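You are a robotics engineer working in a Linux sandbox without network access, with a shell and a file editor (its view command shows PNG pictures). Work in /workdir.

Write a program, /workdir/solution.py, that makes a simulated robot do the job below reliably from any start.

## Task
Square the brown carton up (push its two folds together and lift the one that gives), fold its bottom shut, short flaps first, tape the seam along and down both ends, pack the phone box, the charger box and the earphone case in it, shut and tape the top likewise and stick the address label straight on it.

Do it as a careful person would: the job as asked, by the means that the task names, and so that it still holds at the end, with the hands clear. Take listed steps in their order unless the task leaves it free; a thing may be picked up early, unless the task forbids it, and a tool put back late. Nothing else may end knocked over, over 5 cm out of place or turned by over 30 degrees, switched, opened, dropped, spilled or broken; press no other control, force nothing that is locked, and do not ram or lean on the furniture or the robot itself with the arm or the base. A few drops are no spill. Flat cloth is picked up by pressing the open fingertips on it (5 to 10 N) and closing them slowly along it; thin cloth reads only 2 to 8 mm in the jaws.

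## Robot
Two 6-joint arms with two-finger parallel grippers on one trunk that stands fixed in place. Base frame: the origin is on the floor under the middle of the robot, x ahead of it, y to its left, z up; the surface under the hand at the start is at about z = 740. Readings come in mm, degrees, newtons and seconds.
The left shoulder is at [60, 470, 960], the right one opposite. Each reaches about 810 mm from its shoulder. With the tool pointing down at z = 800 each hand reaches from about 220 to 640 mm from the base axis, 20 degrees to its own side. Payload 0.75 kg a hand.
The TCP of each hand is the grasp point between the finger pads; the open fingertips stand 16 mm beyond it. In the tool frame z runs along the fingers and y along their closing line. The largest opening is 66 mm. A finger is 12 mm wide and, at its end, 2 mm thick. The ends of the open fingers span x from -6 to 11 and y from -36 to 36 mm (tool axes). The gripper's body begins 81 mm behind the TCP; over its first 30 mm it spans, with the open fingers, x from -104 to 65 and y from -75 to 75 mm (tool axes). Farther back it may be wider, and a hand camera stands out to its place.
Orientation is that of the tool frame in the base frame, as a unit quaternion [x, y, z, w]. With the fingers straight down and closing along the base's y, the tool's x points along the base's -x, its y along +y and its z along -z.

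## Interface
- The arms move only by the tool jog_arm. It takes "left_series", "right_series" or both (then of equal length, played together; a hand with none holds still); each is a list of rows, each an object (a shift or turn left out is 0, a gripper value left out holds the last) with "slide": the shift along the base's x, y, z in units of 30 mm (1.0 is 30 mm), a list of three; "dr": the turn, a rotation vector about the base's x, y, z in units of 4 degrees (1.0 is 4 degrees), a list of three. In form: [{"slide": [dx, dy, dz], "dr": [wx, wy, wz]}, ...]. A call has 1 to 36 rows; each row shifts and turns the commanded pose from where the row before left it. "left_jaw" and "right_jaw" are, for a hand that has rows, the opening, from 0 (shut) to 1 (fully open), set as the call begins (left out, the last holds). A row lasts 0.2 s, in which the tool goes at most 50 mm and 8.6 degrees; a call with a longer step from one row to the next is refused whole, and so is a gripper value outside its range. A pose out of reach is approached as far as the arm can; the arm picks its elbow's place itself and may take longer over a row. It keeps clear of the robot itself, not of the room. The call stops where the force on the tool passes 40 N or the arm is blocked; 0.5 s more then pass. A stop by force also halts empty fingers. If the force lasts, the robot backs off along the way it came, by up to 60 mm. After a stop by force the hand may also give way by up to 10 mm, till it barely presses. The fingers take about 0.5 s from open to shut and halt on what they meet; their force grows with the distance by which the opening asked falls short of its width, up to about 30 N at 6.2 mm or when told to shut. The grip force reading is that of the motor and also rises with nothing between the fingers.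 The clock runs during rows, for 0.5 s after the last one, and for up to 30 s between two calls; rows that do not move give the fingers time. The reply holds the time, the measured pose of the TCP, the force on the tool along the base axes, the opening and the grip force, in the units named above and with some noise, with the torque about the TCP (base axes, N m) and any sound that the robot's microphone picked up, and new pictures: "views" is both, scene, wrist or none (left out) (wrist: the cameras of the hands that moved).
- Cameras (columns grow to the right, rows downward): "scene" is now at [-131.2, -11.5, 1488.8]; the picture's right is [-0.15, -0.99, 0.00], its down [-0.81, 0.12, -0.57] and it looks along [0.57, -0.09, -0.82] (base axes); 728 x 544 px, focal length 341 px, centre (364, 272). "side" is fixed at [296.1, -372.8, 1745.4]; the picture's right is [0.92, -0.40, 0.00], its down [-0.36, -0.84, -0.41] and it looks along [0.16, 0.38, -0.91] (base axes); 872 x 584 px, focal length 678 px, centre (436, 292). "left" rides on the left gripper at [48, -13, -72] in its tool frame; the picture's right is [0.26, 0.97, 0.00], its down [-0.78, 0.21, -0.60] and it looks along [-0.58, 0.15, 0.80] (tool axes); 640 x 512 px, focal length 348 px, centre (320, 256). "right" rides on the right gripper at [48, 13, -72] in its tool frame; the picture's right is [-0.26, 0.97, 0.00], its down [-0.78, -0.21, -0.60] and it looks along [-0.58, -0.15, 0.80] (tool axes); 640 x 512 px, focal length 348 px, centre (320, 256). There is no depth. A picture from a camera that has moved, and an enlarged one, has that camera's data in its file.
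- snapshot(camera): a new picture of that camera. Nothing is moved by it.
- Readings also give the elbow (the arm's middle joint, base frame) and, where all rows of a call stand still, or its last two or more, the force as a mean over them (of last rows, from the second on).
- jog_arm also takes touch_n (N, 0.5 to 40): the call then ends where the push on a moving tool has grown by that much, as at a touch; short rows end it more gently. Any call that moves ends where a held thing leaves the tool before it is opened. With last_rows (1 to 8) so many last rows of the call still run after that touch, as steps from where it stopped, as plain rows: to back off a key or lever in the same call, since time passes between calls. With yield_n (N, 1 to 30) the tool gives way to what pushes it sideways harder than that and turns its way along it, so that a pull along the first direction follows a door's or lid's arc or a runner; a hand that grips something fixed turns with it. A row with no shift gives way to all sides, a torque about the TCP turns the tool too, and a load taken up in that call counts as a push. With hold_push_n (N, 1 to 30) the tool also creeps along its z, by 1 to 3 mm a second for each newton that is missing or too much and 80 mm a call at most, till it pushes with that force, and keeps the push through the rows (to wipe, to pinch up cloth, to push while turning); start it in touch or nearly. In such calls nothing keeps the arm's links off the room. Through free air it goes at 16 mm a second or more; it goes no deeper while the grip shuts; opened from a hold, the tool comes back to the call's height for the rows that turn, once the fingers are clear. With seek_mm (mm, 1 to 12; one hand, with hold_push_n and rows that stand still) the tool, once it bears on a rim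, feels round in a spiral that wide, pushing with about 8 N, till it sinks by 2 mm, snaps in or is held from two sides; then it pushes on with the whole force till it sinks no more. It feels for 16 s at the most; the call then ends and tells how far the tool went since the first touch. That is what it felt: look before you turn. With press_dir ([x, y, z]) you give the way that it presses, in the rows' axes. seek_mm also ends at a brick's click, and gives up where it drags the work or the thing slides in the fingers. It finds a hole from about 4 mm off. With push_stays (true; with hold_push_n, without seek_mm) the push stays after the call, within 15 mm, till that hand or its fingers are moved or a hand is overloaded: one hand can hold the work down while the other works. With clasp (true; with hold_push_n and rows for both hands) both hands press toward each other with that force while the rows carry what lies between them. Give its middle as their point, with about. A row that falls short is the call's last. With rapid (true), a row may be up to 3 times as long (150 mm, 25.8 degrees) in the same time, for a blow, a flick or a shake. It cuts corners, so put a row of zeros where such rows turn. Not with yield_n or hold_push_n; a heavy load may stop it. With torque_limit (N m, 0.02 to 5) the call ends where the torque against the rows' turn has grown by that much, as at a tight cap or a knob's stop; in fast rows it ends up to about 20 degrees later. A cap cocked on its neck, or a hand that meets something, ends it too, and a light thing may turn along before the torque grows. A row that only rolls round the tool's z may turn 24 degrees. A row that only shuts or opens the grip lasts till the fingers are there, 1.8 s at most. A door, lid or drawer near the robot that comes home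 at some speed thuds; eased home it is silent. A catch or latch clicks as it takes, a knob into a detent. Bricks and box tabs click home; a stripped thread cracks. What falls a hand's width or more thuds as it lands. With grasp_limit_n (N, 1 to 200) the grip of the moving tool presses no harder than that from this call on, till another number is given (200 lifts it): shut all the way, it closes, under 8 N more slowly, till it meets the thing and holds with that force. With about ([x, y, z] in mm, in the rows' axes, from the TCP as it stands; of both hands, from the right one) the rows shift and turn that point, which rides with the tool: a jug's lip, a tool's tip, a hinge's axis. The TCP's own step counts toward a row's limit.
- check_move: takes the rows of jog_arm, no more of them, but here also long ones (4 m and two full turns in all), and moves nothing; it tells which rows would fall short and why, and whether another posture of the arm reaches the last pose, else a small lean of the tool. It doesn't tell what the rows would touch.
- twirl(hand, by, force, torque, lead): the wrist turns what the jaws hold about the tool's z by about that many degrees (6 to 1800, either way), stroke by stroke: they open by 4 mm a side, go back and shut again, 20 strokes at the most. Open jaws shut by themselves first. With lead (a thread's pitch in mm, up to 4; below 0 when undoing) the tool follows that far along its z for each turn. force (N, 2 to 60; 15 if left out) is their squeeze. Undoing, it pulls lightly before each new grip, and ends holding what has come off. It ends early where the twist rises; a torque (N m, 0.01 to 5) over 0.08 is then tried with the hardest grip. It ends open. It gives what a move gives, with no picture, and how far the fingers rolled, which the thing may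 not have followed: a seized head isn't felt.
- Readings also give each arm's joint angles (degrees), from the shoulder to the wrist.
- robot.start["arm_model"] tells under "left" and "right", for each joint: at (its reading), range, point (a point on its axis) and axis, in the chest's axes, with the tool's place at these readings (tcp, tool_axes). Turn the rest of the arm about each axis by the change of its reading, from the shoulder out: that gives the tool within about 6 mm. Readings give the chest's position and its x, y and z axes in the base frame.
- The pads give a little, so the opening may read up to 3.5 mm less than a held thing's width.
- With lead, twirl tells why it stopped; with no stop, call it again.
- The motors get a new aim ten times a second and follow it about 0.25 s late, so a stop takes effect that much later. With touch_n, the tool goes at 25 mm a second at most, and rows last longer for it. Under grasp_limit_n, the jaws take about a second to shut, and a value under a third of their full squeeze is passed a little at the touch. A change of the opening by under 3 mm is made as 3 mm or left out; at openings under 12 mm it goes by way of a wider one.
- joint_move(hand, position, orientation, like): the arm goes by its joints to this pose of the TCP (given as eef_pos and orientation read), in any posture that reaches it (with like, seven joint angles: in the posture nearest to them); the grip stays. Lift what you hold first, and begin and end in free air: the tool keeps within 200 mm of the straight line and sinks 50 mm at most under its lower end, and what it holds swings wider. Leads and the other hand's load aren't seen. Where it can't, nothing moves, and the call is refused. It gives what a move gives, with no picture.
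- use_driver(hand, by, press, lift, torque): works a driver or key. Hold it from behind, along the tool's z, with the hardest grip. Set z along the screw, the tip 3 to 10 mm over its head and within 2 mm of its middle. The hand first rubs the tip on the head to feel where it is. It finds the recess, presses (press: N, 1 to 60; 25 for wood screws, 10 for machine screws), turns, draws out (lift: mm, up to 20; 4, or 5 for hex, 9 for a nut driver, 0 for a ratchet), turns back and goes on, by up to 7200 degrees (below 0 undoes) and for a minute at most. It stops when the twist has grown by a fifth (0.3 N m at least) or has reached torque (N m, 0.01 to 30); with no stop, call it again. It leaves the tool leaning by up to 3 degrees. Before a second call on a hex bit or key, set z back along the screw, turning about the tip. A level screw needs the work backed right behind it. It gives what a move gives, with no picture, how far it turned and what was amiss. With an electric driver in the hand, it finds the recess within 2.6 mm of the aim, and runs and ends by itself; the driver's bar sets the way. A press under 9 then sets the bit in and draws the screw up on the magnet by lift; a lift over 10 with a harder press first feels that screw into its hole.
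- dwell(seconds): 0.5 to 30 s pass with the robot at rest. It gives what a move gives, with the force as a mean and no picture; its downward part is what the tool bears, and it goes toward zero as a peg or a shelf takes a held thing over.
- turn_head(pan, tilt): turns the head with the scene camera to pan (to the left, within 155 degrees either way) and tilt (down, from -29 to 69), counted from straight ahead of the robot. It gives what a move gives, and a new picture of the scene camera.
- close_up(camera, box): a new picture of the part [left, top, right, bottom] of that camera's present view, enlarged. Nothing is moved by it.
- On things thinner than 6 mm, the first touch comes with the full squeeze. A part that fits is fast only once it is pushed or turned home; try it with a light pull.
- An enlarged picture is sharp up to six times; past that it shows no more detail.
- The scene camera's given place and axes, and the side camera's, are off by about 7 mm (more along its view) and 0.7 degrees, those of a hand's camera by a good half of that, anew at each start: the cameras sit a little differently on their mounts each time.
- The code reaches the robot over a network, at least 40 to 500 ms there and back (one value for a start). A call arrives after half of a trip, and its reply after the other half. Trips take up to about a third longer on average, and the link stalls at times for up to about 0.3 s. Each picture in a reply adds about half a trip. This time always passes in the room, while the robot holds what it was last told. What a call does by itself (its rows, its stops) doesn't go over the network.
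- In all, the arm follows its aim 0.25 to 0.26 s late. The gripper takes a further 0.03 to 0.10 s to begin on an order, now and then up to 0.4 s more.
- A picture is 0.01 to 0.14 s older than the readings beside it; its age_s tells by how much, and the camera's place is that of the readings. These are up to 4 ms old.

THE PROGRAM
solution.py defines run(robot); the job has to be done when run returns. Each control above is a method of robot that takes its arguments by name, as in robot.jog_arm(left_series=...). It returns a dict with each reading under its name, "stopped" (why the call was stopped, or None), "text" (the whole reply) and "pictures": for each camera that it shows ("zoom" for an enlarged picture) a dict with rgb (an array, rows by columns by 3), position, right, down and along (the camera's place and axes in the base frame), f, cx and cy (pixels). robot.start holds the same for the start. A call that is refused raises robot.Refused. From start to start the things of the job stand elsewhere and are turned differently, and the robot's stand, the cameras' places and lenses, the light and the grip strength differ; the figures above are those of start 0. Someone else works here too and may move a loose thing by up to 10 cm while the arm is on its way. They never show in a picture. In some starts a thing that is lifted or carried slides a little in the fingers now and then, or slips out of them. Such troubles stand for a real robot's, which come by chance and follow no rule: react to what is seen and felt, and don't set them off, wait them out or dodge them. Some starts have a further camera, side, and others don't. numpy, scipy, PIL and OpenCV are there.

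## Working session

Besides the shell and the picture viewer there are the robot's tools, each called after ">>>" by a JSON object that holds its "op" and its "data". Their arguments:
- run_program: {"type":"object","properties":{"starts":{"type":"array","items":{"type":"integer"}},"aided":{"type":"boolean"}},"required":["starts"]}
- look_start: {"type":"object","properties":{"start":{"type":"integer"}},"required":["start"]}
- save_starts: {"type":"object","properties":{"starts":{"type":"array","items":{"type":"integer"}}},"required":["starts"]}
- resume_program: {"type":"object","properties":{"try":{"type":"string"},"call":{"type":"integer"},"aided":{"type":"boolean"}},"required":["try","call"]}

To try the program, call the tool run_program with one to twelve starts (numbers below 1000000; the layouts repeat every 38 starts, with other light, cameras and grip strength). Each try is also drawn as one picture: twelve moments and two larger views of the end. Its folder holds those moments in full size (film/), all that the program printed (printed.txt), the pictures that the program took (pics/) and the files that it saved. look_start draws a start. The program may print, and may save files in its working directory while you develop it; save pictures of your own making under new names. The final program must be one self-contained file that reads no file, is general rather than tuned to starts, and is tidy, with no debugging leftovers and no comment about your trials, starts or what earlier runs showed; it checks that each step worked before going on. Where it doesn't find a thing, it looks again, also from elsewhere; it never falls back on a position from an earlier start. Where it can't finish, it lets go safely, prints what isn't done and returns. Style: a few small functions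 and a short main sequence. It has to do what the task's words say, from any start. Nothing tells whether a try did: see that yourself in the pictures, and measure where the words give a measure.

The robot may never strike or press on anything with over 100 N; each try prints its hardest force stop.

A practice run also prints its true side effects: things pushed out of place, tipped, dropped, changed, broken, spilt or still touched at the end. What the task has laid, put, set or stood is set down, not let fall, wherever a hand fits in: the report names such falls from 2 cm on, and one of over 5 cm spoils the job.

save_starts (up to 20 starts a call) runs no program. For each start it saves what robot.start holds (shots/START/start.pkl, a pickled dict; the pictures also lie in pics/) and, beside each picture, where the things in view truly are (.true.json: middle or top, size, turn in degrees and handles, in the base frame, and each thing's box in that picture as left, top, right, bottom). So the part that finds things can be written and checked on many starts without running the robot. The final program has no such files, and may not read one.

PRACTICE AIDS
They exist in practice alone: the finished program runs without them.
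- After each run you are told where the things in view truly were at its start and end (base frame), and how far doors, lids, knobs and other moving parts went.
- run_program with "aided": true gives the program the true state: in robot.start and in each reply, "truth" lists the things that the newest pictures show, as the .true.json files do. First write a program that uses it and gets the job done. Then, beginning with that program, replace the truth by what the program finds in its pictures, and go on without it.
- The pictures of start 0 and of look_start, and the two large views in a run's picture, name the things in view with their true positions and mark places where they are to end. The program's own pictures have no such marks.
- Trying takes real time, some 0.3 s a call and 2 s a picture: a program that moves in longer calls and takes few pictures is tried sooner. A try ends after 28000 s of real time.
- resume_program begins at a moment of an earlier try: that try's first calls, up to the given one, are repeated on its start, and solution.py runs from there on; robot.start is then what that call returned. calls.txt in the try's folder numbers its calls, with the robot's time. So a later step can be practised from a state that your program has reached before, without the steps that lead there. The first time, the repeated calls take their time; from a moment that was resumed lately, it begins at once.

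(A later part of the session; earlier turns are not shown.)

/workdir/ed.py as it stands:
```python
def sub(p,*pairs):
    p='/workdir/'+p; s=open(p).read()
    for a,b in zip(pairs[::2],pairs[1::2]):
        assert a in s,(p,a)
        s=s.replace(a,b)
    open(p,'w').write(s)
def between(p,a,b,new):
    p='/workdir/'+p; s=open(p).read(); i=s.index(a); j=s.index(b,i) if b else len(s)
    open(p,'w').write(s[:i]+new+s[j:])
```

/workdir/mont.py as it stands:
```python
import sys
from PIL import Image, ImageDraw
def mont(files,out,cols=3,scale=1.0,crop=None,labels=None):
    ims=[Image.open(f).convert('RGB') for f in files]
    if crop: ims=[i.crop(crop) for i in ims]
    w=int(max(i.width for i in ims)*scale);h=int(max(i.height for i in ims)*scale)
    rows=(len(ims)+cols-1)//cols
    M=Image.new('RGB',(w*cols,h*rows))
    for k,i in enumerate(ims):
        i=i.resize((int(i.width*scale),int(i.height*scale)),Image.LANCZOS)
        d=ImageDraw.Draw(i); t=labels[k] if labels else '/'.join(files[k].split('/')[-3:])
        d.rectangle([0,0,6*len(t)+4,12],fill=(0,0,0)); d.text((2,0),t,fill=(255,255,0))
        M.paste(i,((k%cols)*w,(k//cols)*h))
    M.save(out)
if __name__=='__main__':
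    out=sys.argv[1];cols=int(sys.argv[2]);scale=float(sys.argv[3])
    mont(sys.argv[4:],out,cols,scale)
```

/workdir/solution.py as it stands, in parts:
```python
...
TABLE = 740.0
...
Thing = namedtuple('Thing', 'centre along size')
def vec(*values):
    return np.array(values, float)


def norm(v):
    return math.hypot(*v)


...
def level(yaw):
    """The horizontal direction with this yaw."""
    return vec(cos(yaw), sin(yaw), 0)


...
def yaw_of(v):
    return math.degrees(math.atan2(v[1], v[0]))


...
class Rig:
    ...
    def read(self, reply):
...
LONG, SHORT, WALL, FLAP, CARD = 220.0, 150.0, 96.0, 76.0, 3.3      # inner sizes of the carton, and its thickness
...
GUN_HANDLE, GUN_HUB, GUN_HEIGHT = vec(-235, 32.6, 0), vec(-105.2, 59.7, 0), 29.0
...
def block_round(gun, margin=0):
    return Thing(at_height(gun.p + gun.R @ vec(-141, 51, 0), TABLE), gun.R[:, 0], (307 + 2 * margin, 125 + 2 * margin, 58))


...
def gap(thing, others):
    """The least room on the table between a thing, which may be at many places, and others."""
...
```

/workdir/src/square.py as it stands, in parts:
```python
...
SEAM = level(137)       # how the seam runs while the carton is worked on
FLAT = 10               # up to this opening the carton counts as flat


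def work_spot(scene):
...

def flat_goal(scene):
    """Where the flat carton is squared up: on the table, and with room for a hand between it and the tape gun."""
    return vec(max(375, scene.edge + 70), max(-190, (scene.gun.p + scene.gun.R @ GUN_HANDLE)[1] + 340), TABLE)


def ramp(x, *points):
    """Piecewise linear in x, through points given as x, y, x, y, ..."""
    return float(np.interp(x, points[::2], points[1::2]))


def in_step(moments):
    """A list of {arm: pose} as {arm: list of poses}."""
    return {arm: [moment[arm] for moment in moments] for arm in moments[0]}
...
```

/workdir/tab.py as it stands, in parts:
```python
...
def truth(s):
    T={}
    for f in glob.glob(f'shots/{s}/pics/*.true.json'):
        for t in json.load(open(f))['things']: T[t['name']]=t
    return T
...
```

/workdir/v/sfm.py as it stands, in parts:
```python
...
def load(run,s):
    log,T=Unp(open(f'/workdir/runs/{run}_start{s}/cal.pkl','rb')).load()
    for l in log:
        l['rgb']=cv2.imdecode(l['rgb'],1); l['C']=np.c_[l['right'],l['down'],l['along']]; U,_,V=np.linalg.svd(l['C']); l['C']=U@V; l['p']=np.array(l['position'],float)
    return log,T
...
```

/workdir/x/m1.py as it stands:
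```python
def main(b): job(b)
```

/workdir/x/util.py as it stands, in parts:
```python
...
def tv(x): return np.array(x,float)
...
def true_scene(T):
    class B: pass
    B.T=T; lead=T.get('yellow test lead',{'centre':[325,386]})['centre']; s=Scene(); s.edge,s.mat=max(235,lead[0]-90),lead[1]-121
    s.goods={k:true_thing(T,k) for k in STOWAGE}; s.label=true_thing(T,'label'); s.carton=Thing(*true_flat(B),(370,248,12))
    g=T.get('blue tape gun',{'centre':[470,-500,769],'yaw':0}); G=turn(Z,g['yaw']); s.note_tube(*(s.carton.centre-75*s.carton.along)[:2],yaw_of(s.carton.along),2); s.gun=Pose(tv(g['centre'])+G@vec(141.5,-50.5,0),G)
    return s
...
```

View /workdir/tmp/a.png

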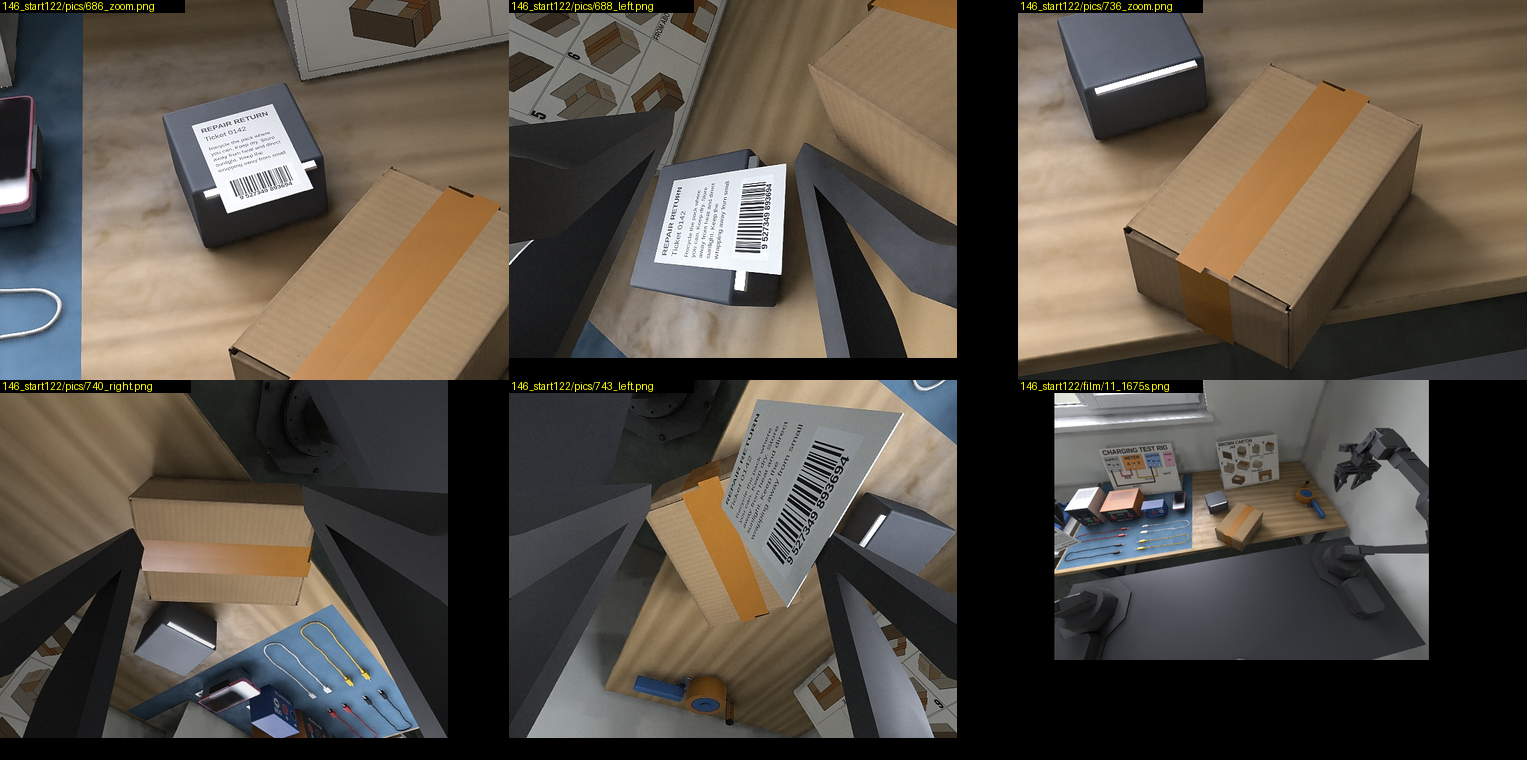

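```bash
cd /workdir && ls runs/146_start127/pics/*.png | sed 's/.*\///' | tr '\n' ' '; cat runs/146_start127/printed.txt; cat runs/146_start127/pics/$(ls runs/146_start127/pics | grep right.json | tail -1); ls v/
```

```text
000_left.png 000_right.png 000_scene.png 000_side.png 005_scene.png 006_zoom.png 007_zoom.png 008_zoom.png 012_left.png 015_left.png 017_left.png 019_left.png 022_left.png 024_left.png 027_left.png 029_left.png 032_left.png 034_left.png 040_right.png 042_right.png 045_right.png 047_right.png 050_right.png 052_right.png 055_right.png 057_right.png 059_right.png 062_right.png 066_scene.png 067_zoom.png 068_zoom.png 069_zoom.png 071_zoom.png 072_zoom.png 073_zoom.png 077_right.png 082_right.png 101_zoom.png 113_zoom.png 144_zoom.png 158_zoom.png 171_zoom.png 184_zoom.png 200_zoom.png 218_zoom.png 231_zoom.png 244_zoom.png 254_zoom.png 262_zoom.png 264_right.png 277_zoom.png 278_left.png 316_zoom.png 317_zoom.png 319_zoom.png 321_left.png 324_right.png 326_right.png 340_zoom.png 350_zoom.png 369_zoom.png 372_right.png 377_right.png 382_zoom.png 383_zoom.png 384_zoom.png 386_right.png 389_left.png 391_zoom.png 392_zoom.png 394_right.png 398_right.png 401_right.png 408_zoom.png 409_zoom.png 410_zoom.png 412_right.png 415_left.png 417_zoom.png 418_zoom.png 420_right.png 424_right.png 429_right.png 434_zoom.png 435_zoom.png 436_zoom.png 438_right.png 441_left.png 443_zoom.png 444_zoom.png 446_right.png 450_right.png 453_right.png 459_zoom.png 460_zoom.png 461_zoom.png 463_right.png 466_left.png 468_zoom.png 469_zoom.png 471_right.png 474_right.png 478_right.png 483_zoom.png 484_zoom.png 485_zoom.png 487_right.png 490_left.png 492_zoom.png 493_zoom.png 495_right.png 498_right.png 500_right.png 506_zoom.png 507_zoom.png 508_zoom.png 510_right.png 513_left.png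 515_zoom.png 516_zoom.png 518_right.png 521_right.png 526_right.png 532_zoom.png 537_zoom.png 538_zoom.png 539_zoom.png 541_right.png 544_left.png 546_zoom.png 547_zoom.png 549_left.png 552_right.png 558_zoom.png 559_zoom.png 560_zoom.png 562_right.png 565_left.png 567_zoom.png 568_zoom.png 570_left.png 573_right.png 578_zoom.png 579_zoom.png 581_zoom.png 583_right.png 586_left.png 588_zoom.png 589_zoom.png 591_left.png 594_right.png Trouble: the phone box cannot be picked up
Trouble: the phone box is nowhere to be seen
Trouble: the phone box is nowhere to be seen
Trouble: the phone box is nowhere to be seen
Not done: pack the phone box, pack the charger box, pack the earphone case, shut and tape its top, stick the label on
{"position": [337.5, -126.2, 1121.2], "right": [-0.7836, 0.6207, 0.027], "down": [0.556, 0.6811, 0.4763], "along": [0.2773, 0.3882, -0.8789], "f": 348.3, "cx": 320.0, "cy": 256.0, "age_s": 0.125}base.py
bx.py
bx2.py
cf.py
chk.py
col.py
fg.py
fg2.py
fit.py
fit2.py
fl.py
fl3.py
gn.py
gn2.py
hg.py
hs.py
ins.py
mask.py
mb.py
r104.py
sfm.py
slip.py
sv.py
t.py
tb.py
tp.py
tp2.py
wall.py
wall2.py
wall3.py
```

```bash
cd /workdir && P=runs/146_start127/pics; python3 mont.py tmp/a.png 4 0.55 $P/067_zoom.png $P/077_right.png $P/082_right.png $P/101_zoom.png $P/369_zoom.png $P/372_right.png $P/377_right.png $P/392_zoom.png $P/394_right.png $P/398_right.png $P/401_right.png $P/546_zoom.png; cat v/cf.py
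```

```text
exec(open('/workdir/v/base.py').read())
import os
NM={'phon':'phone box','char':'charger box','earp':'earphone case','tape':'tape gun','labe':'label'}; S={}
for d in sorted(glob.glob('runs/13[45]_start*'))[int(sys.argv[1])::2]:
    for b,vs in kept(d[5:8],d.split('start')[1],'*_c????'):
        k=NM[b.name[-4:]]; G['look']=lambda *a:vs[0]; rec=[]
        G['max']=lambda *a,**kw:(rec.append(max(*a,**kw)),rec[-1])[1]
        t0=time.time(); r=G['confirm'](b,b.left,k,*b.args); m=[x for x in rec if type(x).__name__=='Match'][-1]; S.setdefault(('t',),[]).append(round(time.time()-t0))
        g=true_thing(b.T,k); c=g.centre+b.gauge
        if k=='tape gun': c=c+turn(Z,yaw_of(g.along))@vec(141.5-105.2,-50.5+59.7,0)
        e=np.r_[m.values[:2]-c[:2],wrap(m.values[2]-yaw_of(g.along),180)]; ok=bool(abs(e[:2]).max()<9 and abs(e[2])<8)
        S.setdefault((k[:4],ok,bool(r)),[]).append(round(m.score*100))
        if (not ok or not r) and 'tape' not in k: print(b.name,r,e.round(),round(m.score*100),(m.values[:2]-b.args[0][:2]).round())
for k in sorted(S): print(k,len(S[k]),sorted(S[k])[:8])
```

View /workdir/tmp/a.png

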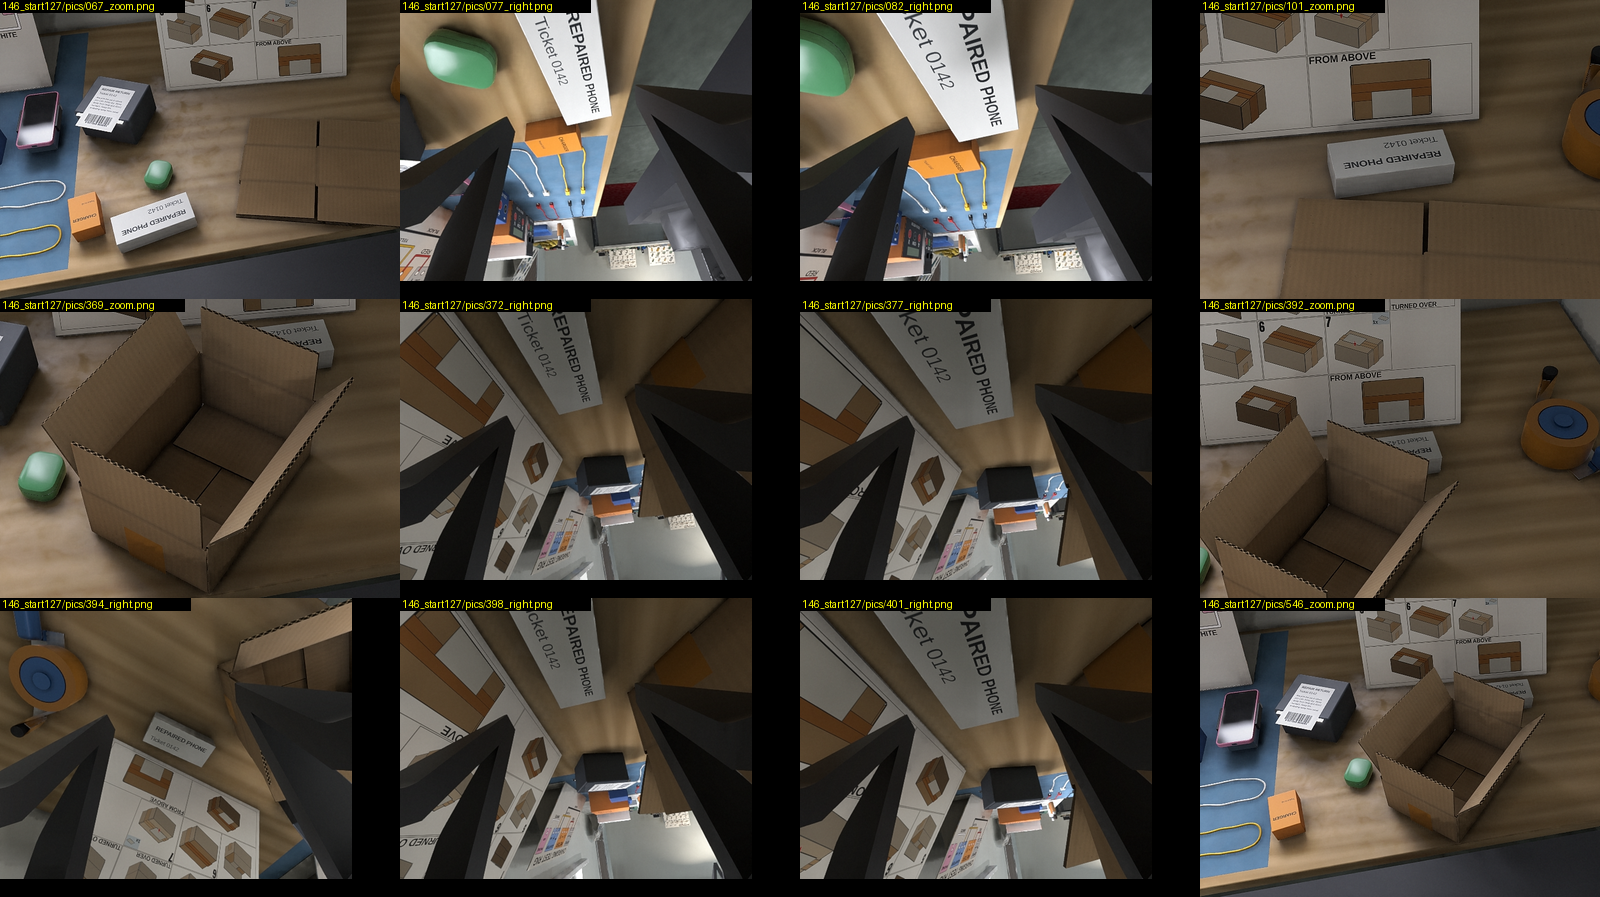

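```bash
cd /workdir && cat tmp/route.py; cat dry.py; cat dryall.sh; cat ed.py
```

```text
import sys,pickle,os
os.chdir('/workdir'); sys.path.insert(0,'.'); from tab import truth
G={'__name__':'sol','DRY':True}; exec(compile(open('solution.py').read(),'solution.py','exec'),G); globals().update({k:v for k,v in G.items() if k[0]!='_'})
for n in range(38):
    T={k.replace('brown carton ',''):v for k,v in truth(n).items()}
    if 'back wall' not in T: c=T['brown carton']; T['back wall']={'axis':level(c['yaw']-90),'centre':tv(c['centre'])+150*level(c['yaw'])}
    T['blue tape gun']=pickle.load(open('tmp/guns.pkl','rb'))[n]
    s=true_scene(T); r=flat_route(s); g=flat_goal(s); f=s.carton
    bend=r[5].centre-(f.centre+g)/2
    st=[x._replace(centre=x.centre-bend*sin(18*i)) for i,x in enumerate(r)]
    fe=lambda R:[gap(x,[s.feeder[1]]) for x in R]; gu=lambda R:[gap(x,[block_round(s.gun)]) for x in R]
    if min(fe(st)+gu(st))<25 or norm(bend)>1: print(n,'bend',bend[:2],'feeder %.0f %.0f %.0f -> %.0f'%(fe(st)[0],min(fe(st)[1:]),fe(st)[-1],min(fe(r)[1:])),'gun %.0f %.0f %.0f -> %.0f'%(gu(st)[0],min(gu(st)[1:]),gu(st)[-1],min(gu(r)[1:])), 'edge %.0f %.0f'%(f.centre[0]-s.edge,min(x.centre[0] for x in r)-s.edge))
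#!/usr/bin/env python3
"""kinematic dry run of solution.py (ideal arms, ideal perception): dry.py [layouts]"""
import sys,io,contextlib,pickle,os,traceback
os.chdir('/workdir'); sys.path.insert(0,'.'); from tab import truth
G={'__name__':'sol','DRY':True}; exec(compile(open('solution.py').read(),'solution.py','exec'),G); globals().update({k:v for k,v in G.items() if k[0]!='_'})
exec(open('x/fake.py').read())
play=Rig.play; warn={}
def fake(s,tracks,jaws=None,**k):
    for arm,t in tracks.items():
        Q=np.array([q for q,f in t])
        if Q[:,4].min()<11 or Q[:,2].min()<44 or abs(Q[:,[3,5]]).max()>163:
            f=sys._getframe()
            while f.f_code.co_name in('fake','play','move','swing','reach','grip','settle','feel','retire','go','roll','leave'): f=f.f_back
            warn.setdefault(f'{arm.name[0]} {f.f_code.co_name}',f'{Q[:,2].min():.0f}/{Q[:,4].min():.0f}/{abs(Q[:,[3,5]]).max():.0f}')
    if s.right in tracks and s.scene.gun_home or s.scene.gun:
        a=s.right; r=min([a.clearance(a.pose_at(q),[s.scene.wall],a.width) for q,f in tracks.get(a,[])[::2]],default=99)
        if r<4:
            f=sys._getframe()
            while f.f_code.co_name in('fake','play','move','swing','reach','grip','settle','feel','go','roll','leave'): f=f.f_back
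            warn.setdefault(f'WALL {f.f_code.co_name}',round(r))
    play(s,tracks,jaws,**k)
    for arm in s.arms: arm.joints=arm.goal
    for arm,w in (jaws or {}).items():
        arm.width=min(w,66); f=sys._getframe()
        while f and f.f_code.co_name not in('take','grip_gun','take_gun','take_label'): f=f.f_back
        if f and not w: arm.width=f.f_locals['grip'].good.size[1] if f.f_code.co_name=='take' else 21 if 'gun' in f.f_code.co_name else 0
Rig.play=fake
for n in map(int,sys.argv[1:] or [25]):
    d=pickle.load(open(f'shots/{n}/start.pkl','rb')); T={k.replace('brown carton ',''):v for k,v in truth(n).items()}; warn.clear()
    if 'back wall' not in T: c=T['brown carton']; T['back wall']={'axis':level(c['yaw']-90),'centre':tv(c['centre'])+150*level(c['yaw'])}
    g=pickle.load(open('tmp/guns.pkl','rb'))[n]; T['blue tape gun']=g
    if 'GUN' in os.environ:
        u=np.random.default_rng(n+int(os.environ['GUN'])).uniform(-1,1,3); T['blue tape gun']={'centre':g['centre']+vec(15*u[0],6*u[1],0),'yaw':g['yaw']+3*u[2]}
    W.clear(); W['n']=n; W['scene']=true_scene(T); W['scene'].side=g['side']; W['scene'].back={3:612,6:624,13:632,31:630,33:620,5:660,7:660}.get(n,696); W['rng']=np.random.default_rng([n,int(os.environ.get('FUZZ',0))])
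    class Fake:
        class Refused(Exception): pass
        start=d
        def __getattr__(s,n): return lambda **k: dict(stopped=None,text='',pictures=dict(d['pictures'],zoom=d['pictures']['scene']))
    try: run(Fake()); r='ok'
    except Exception as e: r=repr(e)+' '+' < '.join(f'{f.name}:{f.lineno}' for f in traceback.extract_tb(e.__traceback__)[:2:-1] if f.name not in('<lambda>','steps_of'))
    print('dry',n,r,DEV[0].n,*[f'({k} {v})' for k,v in warn.items()],flush=True)
#!/bin/bash
cd /workdir; (python3 dry.py $(seq 0 2 37) > tmp/d0.txt &  python3 dry.py $(seq 1 2 37) > tmp/d1.txt; wait); cat tmp/d0.txt tmp/d1.txt | grep ^dry | sort -k2 -n | grep -E "${1:-untidy|Trouble|Error|WALL|Dropped}" | sed "s/< attempt.*job:[0-9]*//" | cut -c1-230 | head -12; cat tmp/d0.txt tmp/d1.txt | python3 margins.py; echo done
def sub(p,*pairs):
    p='/workdir/'+p; s=open(p).read()
    for a,b in zip(pairs[::2],pairs[1::2]):
        assert a in s,(p,a)
        s=s.replace(a,b)
    open(p,'w').write(s)
def between(p,a,b,new):
    p='/workdir/'+p; s=open(p).read(); i=s.index(a); j=s.index(b,i) if b else len(s)
    open(p,'w').write(s[:i]+new+s[j:])
```

```bash
cd /workdir && P=runs/146_start131/pics; ls $P/*.png | sed 's/.*\///' | tail -42 | tr '\n' ' '; cat src/flip.py; cat src/flaps.py
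```

```text
025_left.png 027_left.png 030_left.png 032_left.png 035_left.png 041_right.png 043_right.png 047_right.png 049_right.png 052_right.png 054_right.png 057_right.png 059_right.png 062_right.png 064_right.png 069_scene.png 070_zoom.png 071_zoom.png 072_zoom.png 074_zoom.png 075_zoom.png 076_zoom.png 080_left.png 084_left.png 105_zoom.png 117_zoom.png 148_zoom.png 149_zoom.png 152_right.png 156_left.png 161_zoom.png 162_zoom.png 165_right.png 170_left.png 176_zoom.png 177_zoom.png 180_right.png 184_left.png 190_zoom.png 191_zoom.png 193_right.png 198_left.png # ---------------------------------------------------------------- turning over

FORK = 44.0     # the opening with which a hand takes an upright edge of the carton


def corner_of(box):
    """From the carton's middle to its upright edge on the left."""
    return box.along * (LONG / 2 + CARD) + cross(box.along, Z) * (SHORT / 2 + CARD)


def turn_over(rig):
    """Takes the carton by two opposite upright edges, rolls it over their diagonal and sets it down again."""
    def hands(box, height, part, force=0.0, out=0.0):
        corner, bisector = corner_of(box), unit(box.along + cross(box.along, Z))
        R, pitch = turn(corner, -180 * part), ramp(part, 0, 28, 1, -35)
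        return {arm: Pose(at_height(box.top, height) + R @ (corner - bisector * (FORK / 2 - out)) * arm.side,
                          R @ frame(-unit(corner) * arm.side * cos(pitch) - Z * sin(pitch), x=Z),
                          -R @ unit(corner) * arm.side * force)
                for arm in rig.arms}

    box, goal = rig.scene.box, moved_to(rig.scene.box, work_spot(rig.scene))
    start, high, end = box.top[2] - 58, TABLE + 225, TABLE + 60
    rig.swing(hands(box, start + 40, 0, out=60), jaws={arm: FORK for arm in rig.arms})
    rig.reach(hands(box, start, 0, out=15)); rig.show('near')
    rig.move(in_step([hands(box, start, 0), hands(box, start, 0, 7)]), speed=6, rest=2); fsee(rig,'clasp')
    roll = [hands(goal, high, part, 7) for part in np.linspace(0, 1, 13)]
    rig.move(in_step([hands(box, start + 24, 0, 7), *roll, hands(goal, end + 20, 1, 7)]), speed=12); fsee(rig,'low')
    rig.move(hands(goal, end - 4, 1, 7), speed=6); fsee(rig,'down')
    rig.move(in_step([hands(goal, end, 1), hands(goal, end + 5, 1, out=45), hands(goal, end + 120, 1, out=70)]), speed=12); fsee(rig,'free')
    rig.scene.note_box(Box(at_height(goal.top, TABLE + CARD / 2 + WALL), turn(corner_of(goal), 180) @ goal.along))
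    find_box(rig, rig.scene.box, reach=40, swing=16)
# ---------------------------------------------------------------- flaps

SPREAD = -30    # how the long flaps stand while the carton is packed


def hinge_of(box, side):
    """The middle of the hinge of the flap on one side (degrees from the seam), and the way that its wall faces."""
    square, skewed = turn(Z, side) @ box.along, turn(Z, side + box.skew) @ box.along
    if side % 180:
        return box.top + skewed * (SHORT + CARD) / 2, square
    return box.top + square * (LONG + CARD) / 2 - 4 * Z, skewed


def with_flaps(box, angle, *sides):
    return box._replace(flaps=tuple(angle if 90 * i in sides else flap for i, flap in enumerate(box.flaps)))


def moved_to(box, spot, part=1.0):
    """The carton this part of the way to a spot, and to having its seam run as it should."""
    return box._replace(top=box.top + at_height(spot - box.top, 0) * part,
                        along=turn(Z, wrap(yaw_of(SEAM) - yaw_of(box.along)) * part) @ box.along)


def pinching(box, side, angle, radius, shift, R):
    """A hand round a flap that is folded in by angle; it is shifted along the hinge, and lies as R at the upright flap."""
    hinge, outward = hinge_of(box, side)
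    tilt = turn(cross(outward, Z), angle)
    return Pose(hinge + shift + tilt @ Z * radius, tilt @ R)


def on_flap(box, side, angle, radius, R, gap=0.0, moment=0.0):
    """Fingertips on the outside of a flap that is folded in by angle, bearing on it with this moment."""
    hinge, outward = hinge_of(box, side)
    normal = Z * sin(angle) + outward * cos(angle)
    clear = CARD / 2 + 6 * abs(R[:, 0] @ normal) + gap
    return Pose(hinge + (Z * cos(angle) - outward * sin(angle)) * radius + normal * clear, R, -normal * moment / radius)


def flap_grip(rig, box, side, angle, radius=44):
    """A hand round the flap on one side, as {arm: pose}."""
    arm, way, shift, lean = (rig.left, 0, 72, 38) if side % 180 else (rig.right, 90 + box.skew, -33, 25)
    toward = turn(Z, way) @ box.along
    return {arm: pinching(box, side, angle, radius, toward * shift, leaning(toward, lean, x=toward))}


def bend_flap(rig, box, goal, side, bend):
    """Pinches a flap, draws the carton to its goal, bends the flap in and lets it spring back.

    A fresh crease is so stiff that a push would only skew or shift the carton.
    """
    start = box.flaps[side // 90]
    (arm, above), = flap_grip(rig, box, side, start, 115).items()
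    rig.swing({arm: above}, jaws={arm: 60})
    rig.reach(flap_grip(rig, box, side, start), speed=15)
    rig.grip(arm, 0)
    rig.move(in_step([flap_grip(rig, goal, side, angle) for angle in np.linspace(start, bend, 5)]), speed=12, rest=3); flaps(rig,'bent',arm.width)
    rig.move(flap_grip(rig, goal, side, bend / 2), speed=15)
    rig.grip(arm, 30)
    rig.move(in_step([flap_grip(rig, goal, side, bend / 2, 100), flap_grip(rig, goal, side, 15, 125)]))


def break_creases(rig, spot, *sides):
    """Bends these flaps in till they stay a little that way, and brings the carton to its spot."""
    for side in sides:
        for _ in range(3):
            box, bend = rig.scene.box, 50 if side % 180 else 58
            if box.flaps[side // 90] > 13:
                break
            bend_flap(rig, box, moved_to(box, spot), side, bend)
            find_box(rig, with_flaps(moved_to(box, spot), bend / 2, side), side)
        else:
            raise Trouble('a flap does not bend')


def on_short_flap(box, arm, angle, radius, twist=0.0, **bearing):
    R = leaning(box.along * arm.side, ramp(angle, 60, 19 + 5 * arm.side, 135, 14, 160, 4), x=turn(Z, twist) @ box.along)
    return on_flap(box._replace(skew=0), 90 - 90 * arm.side, angle, radius, R, **bearing)


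def push_short_flaps(rig, box, depths):
    """Folds both short flaps in at once with open fingers, then creases them to these angles, so that they stay down."""
    def hands(angle, radius, **bearing):
        return {arm: on_short_flap(box, arm, min(angle, depth), radius, **bearing) for arm, depth in zip(rig.arms, depths)}

    def creasing(angle, **bearing):
        return hands(angle, 32, twist=-28, **bearing)       # twisted, the hands fit between the long flaps

    rig.swing({arm: arm.raised(pose, 45) for arm, pose in hands(0, 55, gap=15).items()}, jaws={rig.left: 66, rig.right: 66})
    rig.reach(hands(0, 55, gap=15))
    rig.move(in_step([hands(angle, 55, moment=3.2 * (angle - 15)) for angle in (15, 40, 65, 90)]), speed=12, rest=2); flaps(rig,'level')
    rig.move(in_step([hands(65, 55), hands(40, 55, gap=6)]), speed=15)
    rig.reach(creasing(40, gap=6), jaws={rig.left: 0, rig.right: 0}, rest=2)
    angles = (65, 90, 115, 135, max(depths))
    rig.move(in_step([creasing(angle, moment=min(3.2 * (angle - 40), 200)) for angle in angles]), speed=12); flaps(rig,'deep')
    rig.wait(25)
    rig.move(in_step([creasing(135), creasing(110), creasing(70), creasing(45, gap=30)]), speed=15)


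def fold_short_flaps(rig, spot, rests):
    """A crease springs back to six tenths of its deepest bend; the short flaps must rest low, or the long ones jam on them."""
    def lacking():
        return np.subtract(rests, rig.scene.box.flaps[::2])

    depths = np.divide(rests, 0.6) + 8
    for _ in range(4):
        if lacking().max() < 0:
            break
        break_creases(rig, spot, *SHORT_SIDES)
        push_short_flaps(rig, rig.scene.box, depths)
        find_box(rig, with_flaps(rig.scene.box._replace(skew=0), 92, *SHORT_SIDES), *SHORT_SIDES)
        depths = depths + np.clip(lacking() / 0.6 + 4, -10, 10)
    if lacking().max() > 4:
        raise Trouble('the short flaps do not stay down')


def on_long_flap(box, arm, angle, gap=0.0, moment=0.0):
    """Shut fingers on the long flap of this hand."""
    toward = unit(cross(box.along, Z) + box.along) * arm.side
    radius = ramp(angle, 30, 52, 54, 63, 70, 63, 90, 54)
    return on_flap(box, 180 + 90 * arm.side, angle, radius, leaning(toward, 55, x=toward), gap, moment)


def push_long_flaps(rig, *arms):
    """Folds in the long flaps of these hands against the spring of their creases, and leaves the hands pressing on them."""
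    box = rig.scene.box
    rests = {arm: box.flaps[2 + arm.side] for arm in arms}

    def hands(angle, gap=0.0):
        return {arm: on_long_flap(box, arm, angle, gap, np.clip(10 * (angle - rest), 0, 320)) for arm, rest in rests.items()}

    start = min(rests.values())
    rig.swing(hands(start - 25, 35), jaws={arm: 0 for arm in arms})
    rig.reach(hands(start - 15, 10)); flaps(rig,'before')
    rig.move(in_step([hands(angle) for angle in np.linspace(start, 90, 10)[1:]]), speed=12); flaps(rig,90)
    rig.move({arm: arm.target._replace(force=-11 * Z) for arm in arms}, rest=2); flaps(rig,'pressed')
    if max(abs(arm.lag()[2]) for arm in arms) > 14:
        raise Trouble('a long flap does not go down under the fingers')
    rig.wait(10)


def across_seam(box):
    """The left hand's open fingers on both long flaps."""
    return Pose(box.top + box.along * 58 + 6 * Z, leaning(box.along, 45, x=box.along))


def press_on(rig, pose, opening):
    """Takes the left hand off where it is, and holds the flaps down with it at this pose."""
    left = rig.left
    rig.move({left: [shifted(left.target, ZERO), shifted(left.target, 30 * Z)]}, speed=15)
    rig.swing({left: shifted(pose, 75 * Z)}, jaws={left: opening})
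    rig.reach({left: shifted(pose, 60 * Z)})
    rig.move({left: [shifted(pose, ZERO, -4 * Z), shifted(pose, ZERO, -14 * Z)]}, speed=10)


def hold_shut(rig):
    """Lets the left hand take both long flaps over, which frees the right one."""
    (left, right), box = rig.arms, find_box(rig, rig.scene.box._replace(flaps=SHUT), *LONG_SIDES)
    if left.busy:
        rig.move({left: [on_long_flap(box, left, angle, gap) for angle, gap in ((70, 0), (50, 5), (55, 25))]}, speed=15)
    press_on(rig, across_seam(box), 66); flaps(rig,'across')
    if right.busy:
        rig.move({right: [on_long_flap(box, right, 90), on_long_flap(box, right, 70, 70)]})
    if min(find_box(rig, box._replace(flaps=SHUT), *LONG_SIDES).flaps[1::2]) < 76:
        raise Trouble('the long flaps do not shut')


def fold_bottom(rig):
    spot = work_spot(rig.scene)
    fold_short_flaps(rig, spot, (91, 91))
    break_creases(rig, spot, 270, 90)
    push_long_flaps(rig, *rig.arms)


def on_end_wall(box, height, force=0.0):
    """The right hand's shut fingers across the end wall's edge, where their tips hold the short flap down."""
    near = cross(Z, box.along)
    toward = unit(0.4 * near - box.along)
    return Pose(hinge_of(box, 180)[0] + box.along * 26 + near * 22 + Z * (height - 4), leaning(toward, 52, x=toward), -force * Z)


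def fold_top(rig):
    """The long flaps go in one by one: the goods leave the right short flap too high for them unless it is held down."""
    left, right = rig.arms
    fold_short_flaps(rig, work_spot(rig.scene), (91, 73))
    box = rig.scene.box
    rig.swing({right: on_end_wall(box, 70)}, jaws={right: 0})
    rig.reach({right: on_end_wall(box, 30)})
    rig.move({right: [on_end_wall(box, 0, 3), on_end_wall(box, 0, 12)]}, speed=10); flaps(rig,'held')
    break_creases(rig, box.top, 270)
    push_long_flaps(rig, left)
    rig.move({right: [on_end_wall(box, 0), on_end_wall(box, 90)]})
    find_box(rig, with_flaps(rig.scene.box, 90, 270), *SIDES)
    push_long_flaps(rig, right)


def round_long_flap(box, arm, angle, radius=44, flip=1):
    """A hand round the middle of its long flap; flipped, the right one reaches it while the carton stands crosswise."""
    toward = box.along * arm.side
    return pinching(box, 180 + 90 * arm.side, angle, radius, toward * 25, leaning(toward, 25, x=box.along * flip))


def draw_to(rig, arm, box, spot, flip=1):
    """Pinches a long flap and draws the carton by it to a spot, with its seam running as it should."""
    angle = box.flaps[2 + arm.side]
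    rig.swing({arm: round_long_flap(box, arm, angle, 115, flip)}, jaws={arm: 60})
    rig.reach({arm: round_long_flap(box, arm, angle, 44, flip)}, speed=15)
    rig.grip(arm, 0)
    path = [round_long_flap(moved_to(box, spot, part), arm, angle, 44, flip) for part in np.linspace(0.1, 1, 10)]
    rig.reach({arm: path}, speed=12); flaps(rig,'drawn')


def shift_carton(rig, spot):
    """Draws the open carton to a spot with the right hand alone."""
    box, right = rig.scene.box, rig.right
    flip = -1 if box.along @ SEAM < cos(35) else 1
    draw_to(rig, right, box, spot, flip)
    rig.grip(right, 30)
    rig.move({right: round_long_flap(moved_to(box, spot), right, box.flaps[1], 125, flip)})
    find_box(rig, moved_to(box, spot))


def spread_long_flaps(rig):
    """Draws the open carton to where it is packed and bends both long flaps out, to make room for a hand."""
    def hands(angle, radius=44):
        return {arm: round_long_flap(goal, arm, angle, radius) for arm in rig.arms}

    spot = packing_spot(rig.scene)
    for _ in range(5):
        box, goal = rig.scene.box, moved_to(rig.scene.box, spot)
        if max(box.flaps[1::2]) < -15 and norm(box.top - goal.top) < 20 and box.along @ SEAM > cos(8):
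            return
        if box.along @ SEAM < cos(35):
            shift_carton(rig, spot)
            continue
        draw_to(rig, rig.right, box, spot)
        draw_to(rig, rig.left, goal, spot)
        rig.move({arm: [round_long_flap(goal, arm, angle) for angle in np.linspace(box.flaps[2 + arm.side], -62, 6)]
                  for arm in rig.arms}, speed=12, rest=10); flaps(rig,'bent')
        rig.move(hands(SPREAD), speed=15)
        rig.move(hands(SPREAD), jaws={arm: 30 for arm in rig.arms}, rest=3)
        rig.move(in_step([hands(SPREAD, 100), hands(-15, 135)]))
        find_box(rig, with_flaps(goal, SPREAD, *LONG_SIDES), *LONG_SIDES)
    raise Trouble('the long flaps do not stay spread')
```

```bash
cd /workdir && P=runs/146_start131/pics; python3 mont.py tmp/a.png 3 0.65 $P/070_zoom.png $P/076_zoom.png $P/117_zoom.png $P/148_zoom.png $P/156_left.png $P/152_right.png
```

```text
(no output)
```

View /workdir/tmp/a.png

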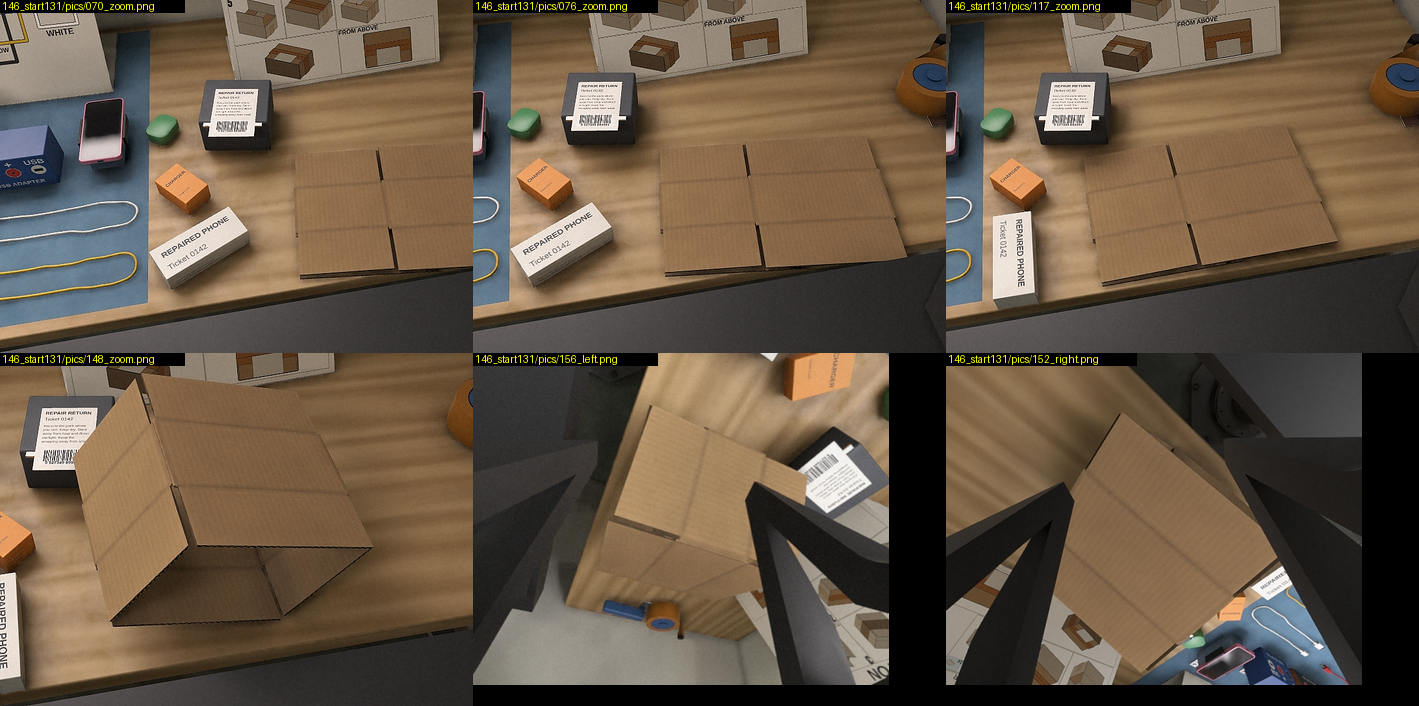

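```bash
cd /workdir && cp -r src src_146 && cat > tmp/e.py <<'EOF'
from ed import *
between('src/square.py','def flat_goal(scene):','def ramp(', '''def flat_goal(scene):
    """Where the flat carton is squared up: clear of the label feeder, and with room for a hand between it and the tape gun."""
    def merit(goal):
        return min(gap(Thing(goal, Y, FLAT_SIZE), scene.feeder), 35) - norm(goal - usual) / 6

    rightmost = (scene.gun.p + scene.gun.R @ GUN_HANDLE)[1] + 340
    usual = vec(max(375, scene.edge + 70), max(-190, rightmost), TABLE)
    return max((vec(usual[0] - nearer, max(usual[1] - aside, rightmost), TABLE)
                for nearer, aside in product((0, 6, 12), range(0, 81, 10))), key=merit)


''')
sub('src/square.py',"FLAT = 10               # up to this opening the carton counts as flat\n","FLAT = 10               # up to this opening the carton counts as flat\nFLAT_SIZE = (LONG + SHORT, WALL + 2 * FLAP)\n")
EOF
PYTHONPATH=. python3 tmp/e.py; cat > tmp/goal.py <<'EOF'
import sys,pickle,os
os.chdir('/workdir'); sys.path.insert(0,'.'); from tab import truth
G={'__name__':'sol','DRY':True}; exec(compile(open('solution.py').read(),'solution.py','exec'),G); globals().update({k:v for k,v in G.items() if k[0]!='_'})
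for n in range(38):
    T={k.replace('brown carton ',''):v for k,v in truth(n).items()}
    if 'back wall' not in T: c=T['brown carton']; T['back wall']={'axis':level(c['yaw']-90),'centre':tv(c['centre'])+150*level(c['yaw'])}
    T['blue tape gun']=pickle.load(open('tmp/guns.pkl','rb'))[n]
    s=true_scene(T); g=flat_goal(s); rm=(s.gun.p + s.gun.R @ GUN_HANDLE)[1] + 340
    u=vec(max(375, s.edge + 70), max(-190, rm), TABLE); G0=gap(Thing(u,Y,FLAT_SIZE),s.feeder)
    if G0<45: print(n,'edge',round(s.edge),'usual',u[:2],round(G0),'goal',g[:2],round(gap(Thing(g,Y,FLAT_SIZE),s.feeder)),'rightmost',round(rm),'label',s.label.centre[:2],round(yaw_of(s.label.along)),'gun',round(gap(Thing(g,Y,FLAT_SIZE),[block_round(s.gun)])))
EOF
./mk.py x/m1.py; python3 tmp/goal.py
```

```text
dry 25 ok 397 (l views_of 41/95/15)
6 edge 235 usual [ 375.  -137.1] 32 goal [ 369.  -137.1] 38 rightmost -137 label [585.  89.] 4 gun 58
8 edge 285 usual [ 375. -190.] 2 goal [ 363.  -246.1] 25 rightmost -246 label [558.   1.] 12 gun 68
15 edge 235 usual [ 375.  -125.3] 35 goal [ 375.  -125.3] 35 rightmost -125 label [590.  89.] 3 gun 69
17 edge 235 usual [ 375. -190.] -6 goal [ 369.  -269.1] 36 rightmost -269 label [556.   3.] -10 gun 69
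22 edge 235 usual [ 375. -190.] 29 goal [ 369. -190.] 35 rightmost -257 label [585.  30.] 0 gun 129
23 edge 235 usual [ 375. -140.] 4 goal [ 363. -140.] 6 rightmost -140 label [522. 107.] -10 gun 72
24 edge 235 usual [ 375.  -172.9] 35 goal [ 375.  -172.9] 35 rightmost -173 label [562. 104.] -4 gun 66
32 edge 235 usual [ 375. -128.] 23 goal [ 363. -128.] 35 rightmost -128 label [582.  89.] -4 gun 44
34 edge 235 usual [ 375. -190.] 29 goal [ 369. -190.] 35 rightmost -287 label [585.  30.] 0 gun 162
```

```bash
cd /workdir && for f in runs/13[4-9]_start*/log.txt runs/14[2-5]_start*/log.txt; do echo -n "$(dirname $f | cut -c6-) "; grep -E "^[0-9]+ (flat|tube) " $f | awk '/tube/{print p, "|", $0; exit} {p=$0}'; echo; done | grep tube | cut -c1-130
```

```text
134_start1 143 flat [378 -125] 90 35 e [-2 0] 0 | 169 tube [396 -159] 87 88 39 true 88
134_start12 113 flat [379 -182] 91 32 e [-1 0] 0 | 138 tube [392 -211] 92 83 37 true 83
134_start19 85 flat [405 -185] 90 39 e [-5 0] -1 | 110 tube [425 -226] 90 89 38 true 88
134_start22 109 flat [381 -192] 91 33 e [-3 1] 0 | 134 tube [384 -220] 93 84 36 true 84
134_start3 150 flat [375 -186] 91 42 e [-2 0] 0 | 175 tube [379 -218] 89 83 38 true 84
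134_start34 162 flat [379 -193] 90 35 e [1 -1] 0 | 187 tube [385 -218] 90 84 34 true 84
134_start36 98 flat [379 -189] 89 36 e [2 1] 0 | 124 tube [397 -224] 91 86 40 true 86
134_start7 76 flat [377 -188] 92 32 e [1 2] 1 | 102 tube [382 -221] 91 86 31 true 86
135_start0 113 flat [380 -161] 88 29 e [-8 1] -1 | 138 tube [386 -197] 87 89 32 true 89
135_start10 74 flat [379 -171] 90 37 e [1 1] 1 | 100 tube [381 -198] 88 86 34 true 85
135_start11 92 flat [381 -183] 90 39 e [-4 0] -1 | 116 tube [389 -207] 89 85 32 true 85
135_start13 90 flat [373 -190] 91 37 e [-4 0] -1 | 116 tube [383 -219] 91 84 40 true 84
135_start14 111 flat [376 -190] 91 39 e [-1 -1] -1 | 136 tube [375 -224] 92 2 37 true 2
135_start34 140 flat [379 -195] 90 36 e [1 -1] 0 | 164 tube [385 -230] 89 89 37 true 88
135_start6 113 flat [372 -147] 91 35 e [0 0] 0 | 138 tube [378 -190] 92 92 35 true 92
135_start9 67 flat [384 -173] 92 35 e [-1 0] 0 | 90 tube [388 -203] 91 85 38 true 85
136_start11 91 flat [382 -185] 89 39 e [-3 -1] -1 | 117 tube [392 -214] 88 86 39 true 86
136_start13 91 flat [377 -191] 90 36 e [-4 -1] 0 | 116 tube [388 -219] 90 84 38 true 84
136_start15 113 flat [378 -125] 86 40 e [-1 0] 0 | 136 tube [403 -155] 89 80 38 true 80
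136_start16 90 flat [379 -173] 90 35 e [-2 1] -1 | 115 tube [382 -201] 89 85 28 true 84
136_start17 90 flat [376 -192] 91 35 e [-2 1] 0 | 115 tube [384 -219] 92 79 42 true 79
136_start2 108 flat [375 -156] 90 32 e [-1 1] 0 | 134 tube [379 -185] 90 86 31 true 84
136_start5 133 flat [379 -192] 90 38 e [-1 1] 0 | 158 tube [386 -226] 89 85 34 true 85
136_start6 116 flat [373 -145] 91 35 e [0 1] 0 | 141 tube [383 -175] 92 83 32 true 84
139_start18 67 flat [380 -184] 88 37 e [-4 0] -1 | 93 tube [393 -219] 88 87 40 true 86
139_start20 93 flat [379 -190] 89 32 e [1 -1] 0 | 116 tube [384 -218] 90 84 30 true 84
139_start21 139 flat [381 -143] 90 37 e [-3 -2] -1 | 163 tube [394 -174] 92 86 30 true 86
139_start23 66 flat [382 -143] 90 37 e [9 1] 2 | 90 tube [386 -168] 90 83 37 true 84
139_start24 113 flat [380 -170] 89 38 e [-1 0] 0 | 137 tube [386 -198] 88 86 31 true 84
139_start25 138 flat [379 -192] 90 34 e [0 -2] 0 | 162 tube [391 -221] 90 85 36 true 85
139_start26 104 flat [380 -190] 90 37 e [1 6] 0 | 131 tube [373 -224] 87 85 33 true 85
139_start27 164 flat [378 -145] 89 38 e [0 1] 0 | 189 tube [388 -176] 88 85 36 true 83
142_start84 147 flat [381 -193] 90 39 e [0 0] 0 | 171 tube [384 -220] 92 86 39 true 86
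```

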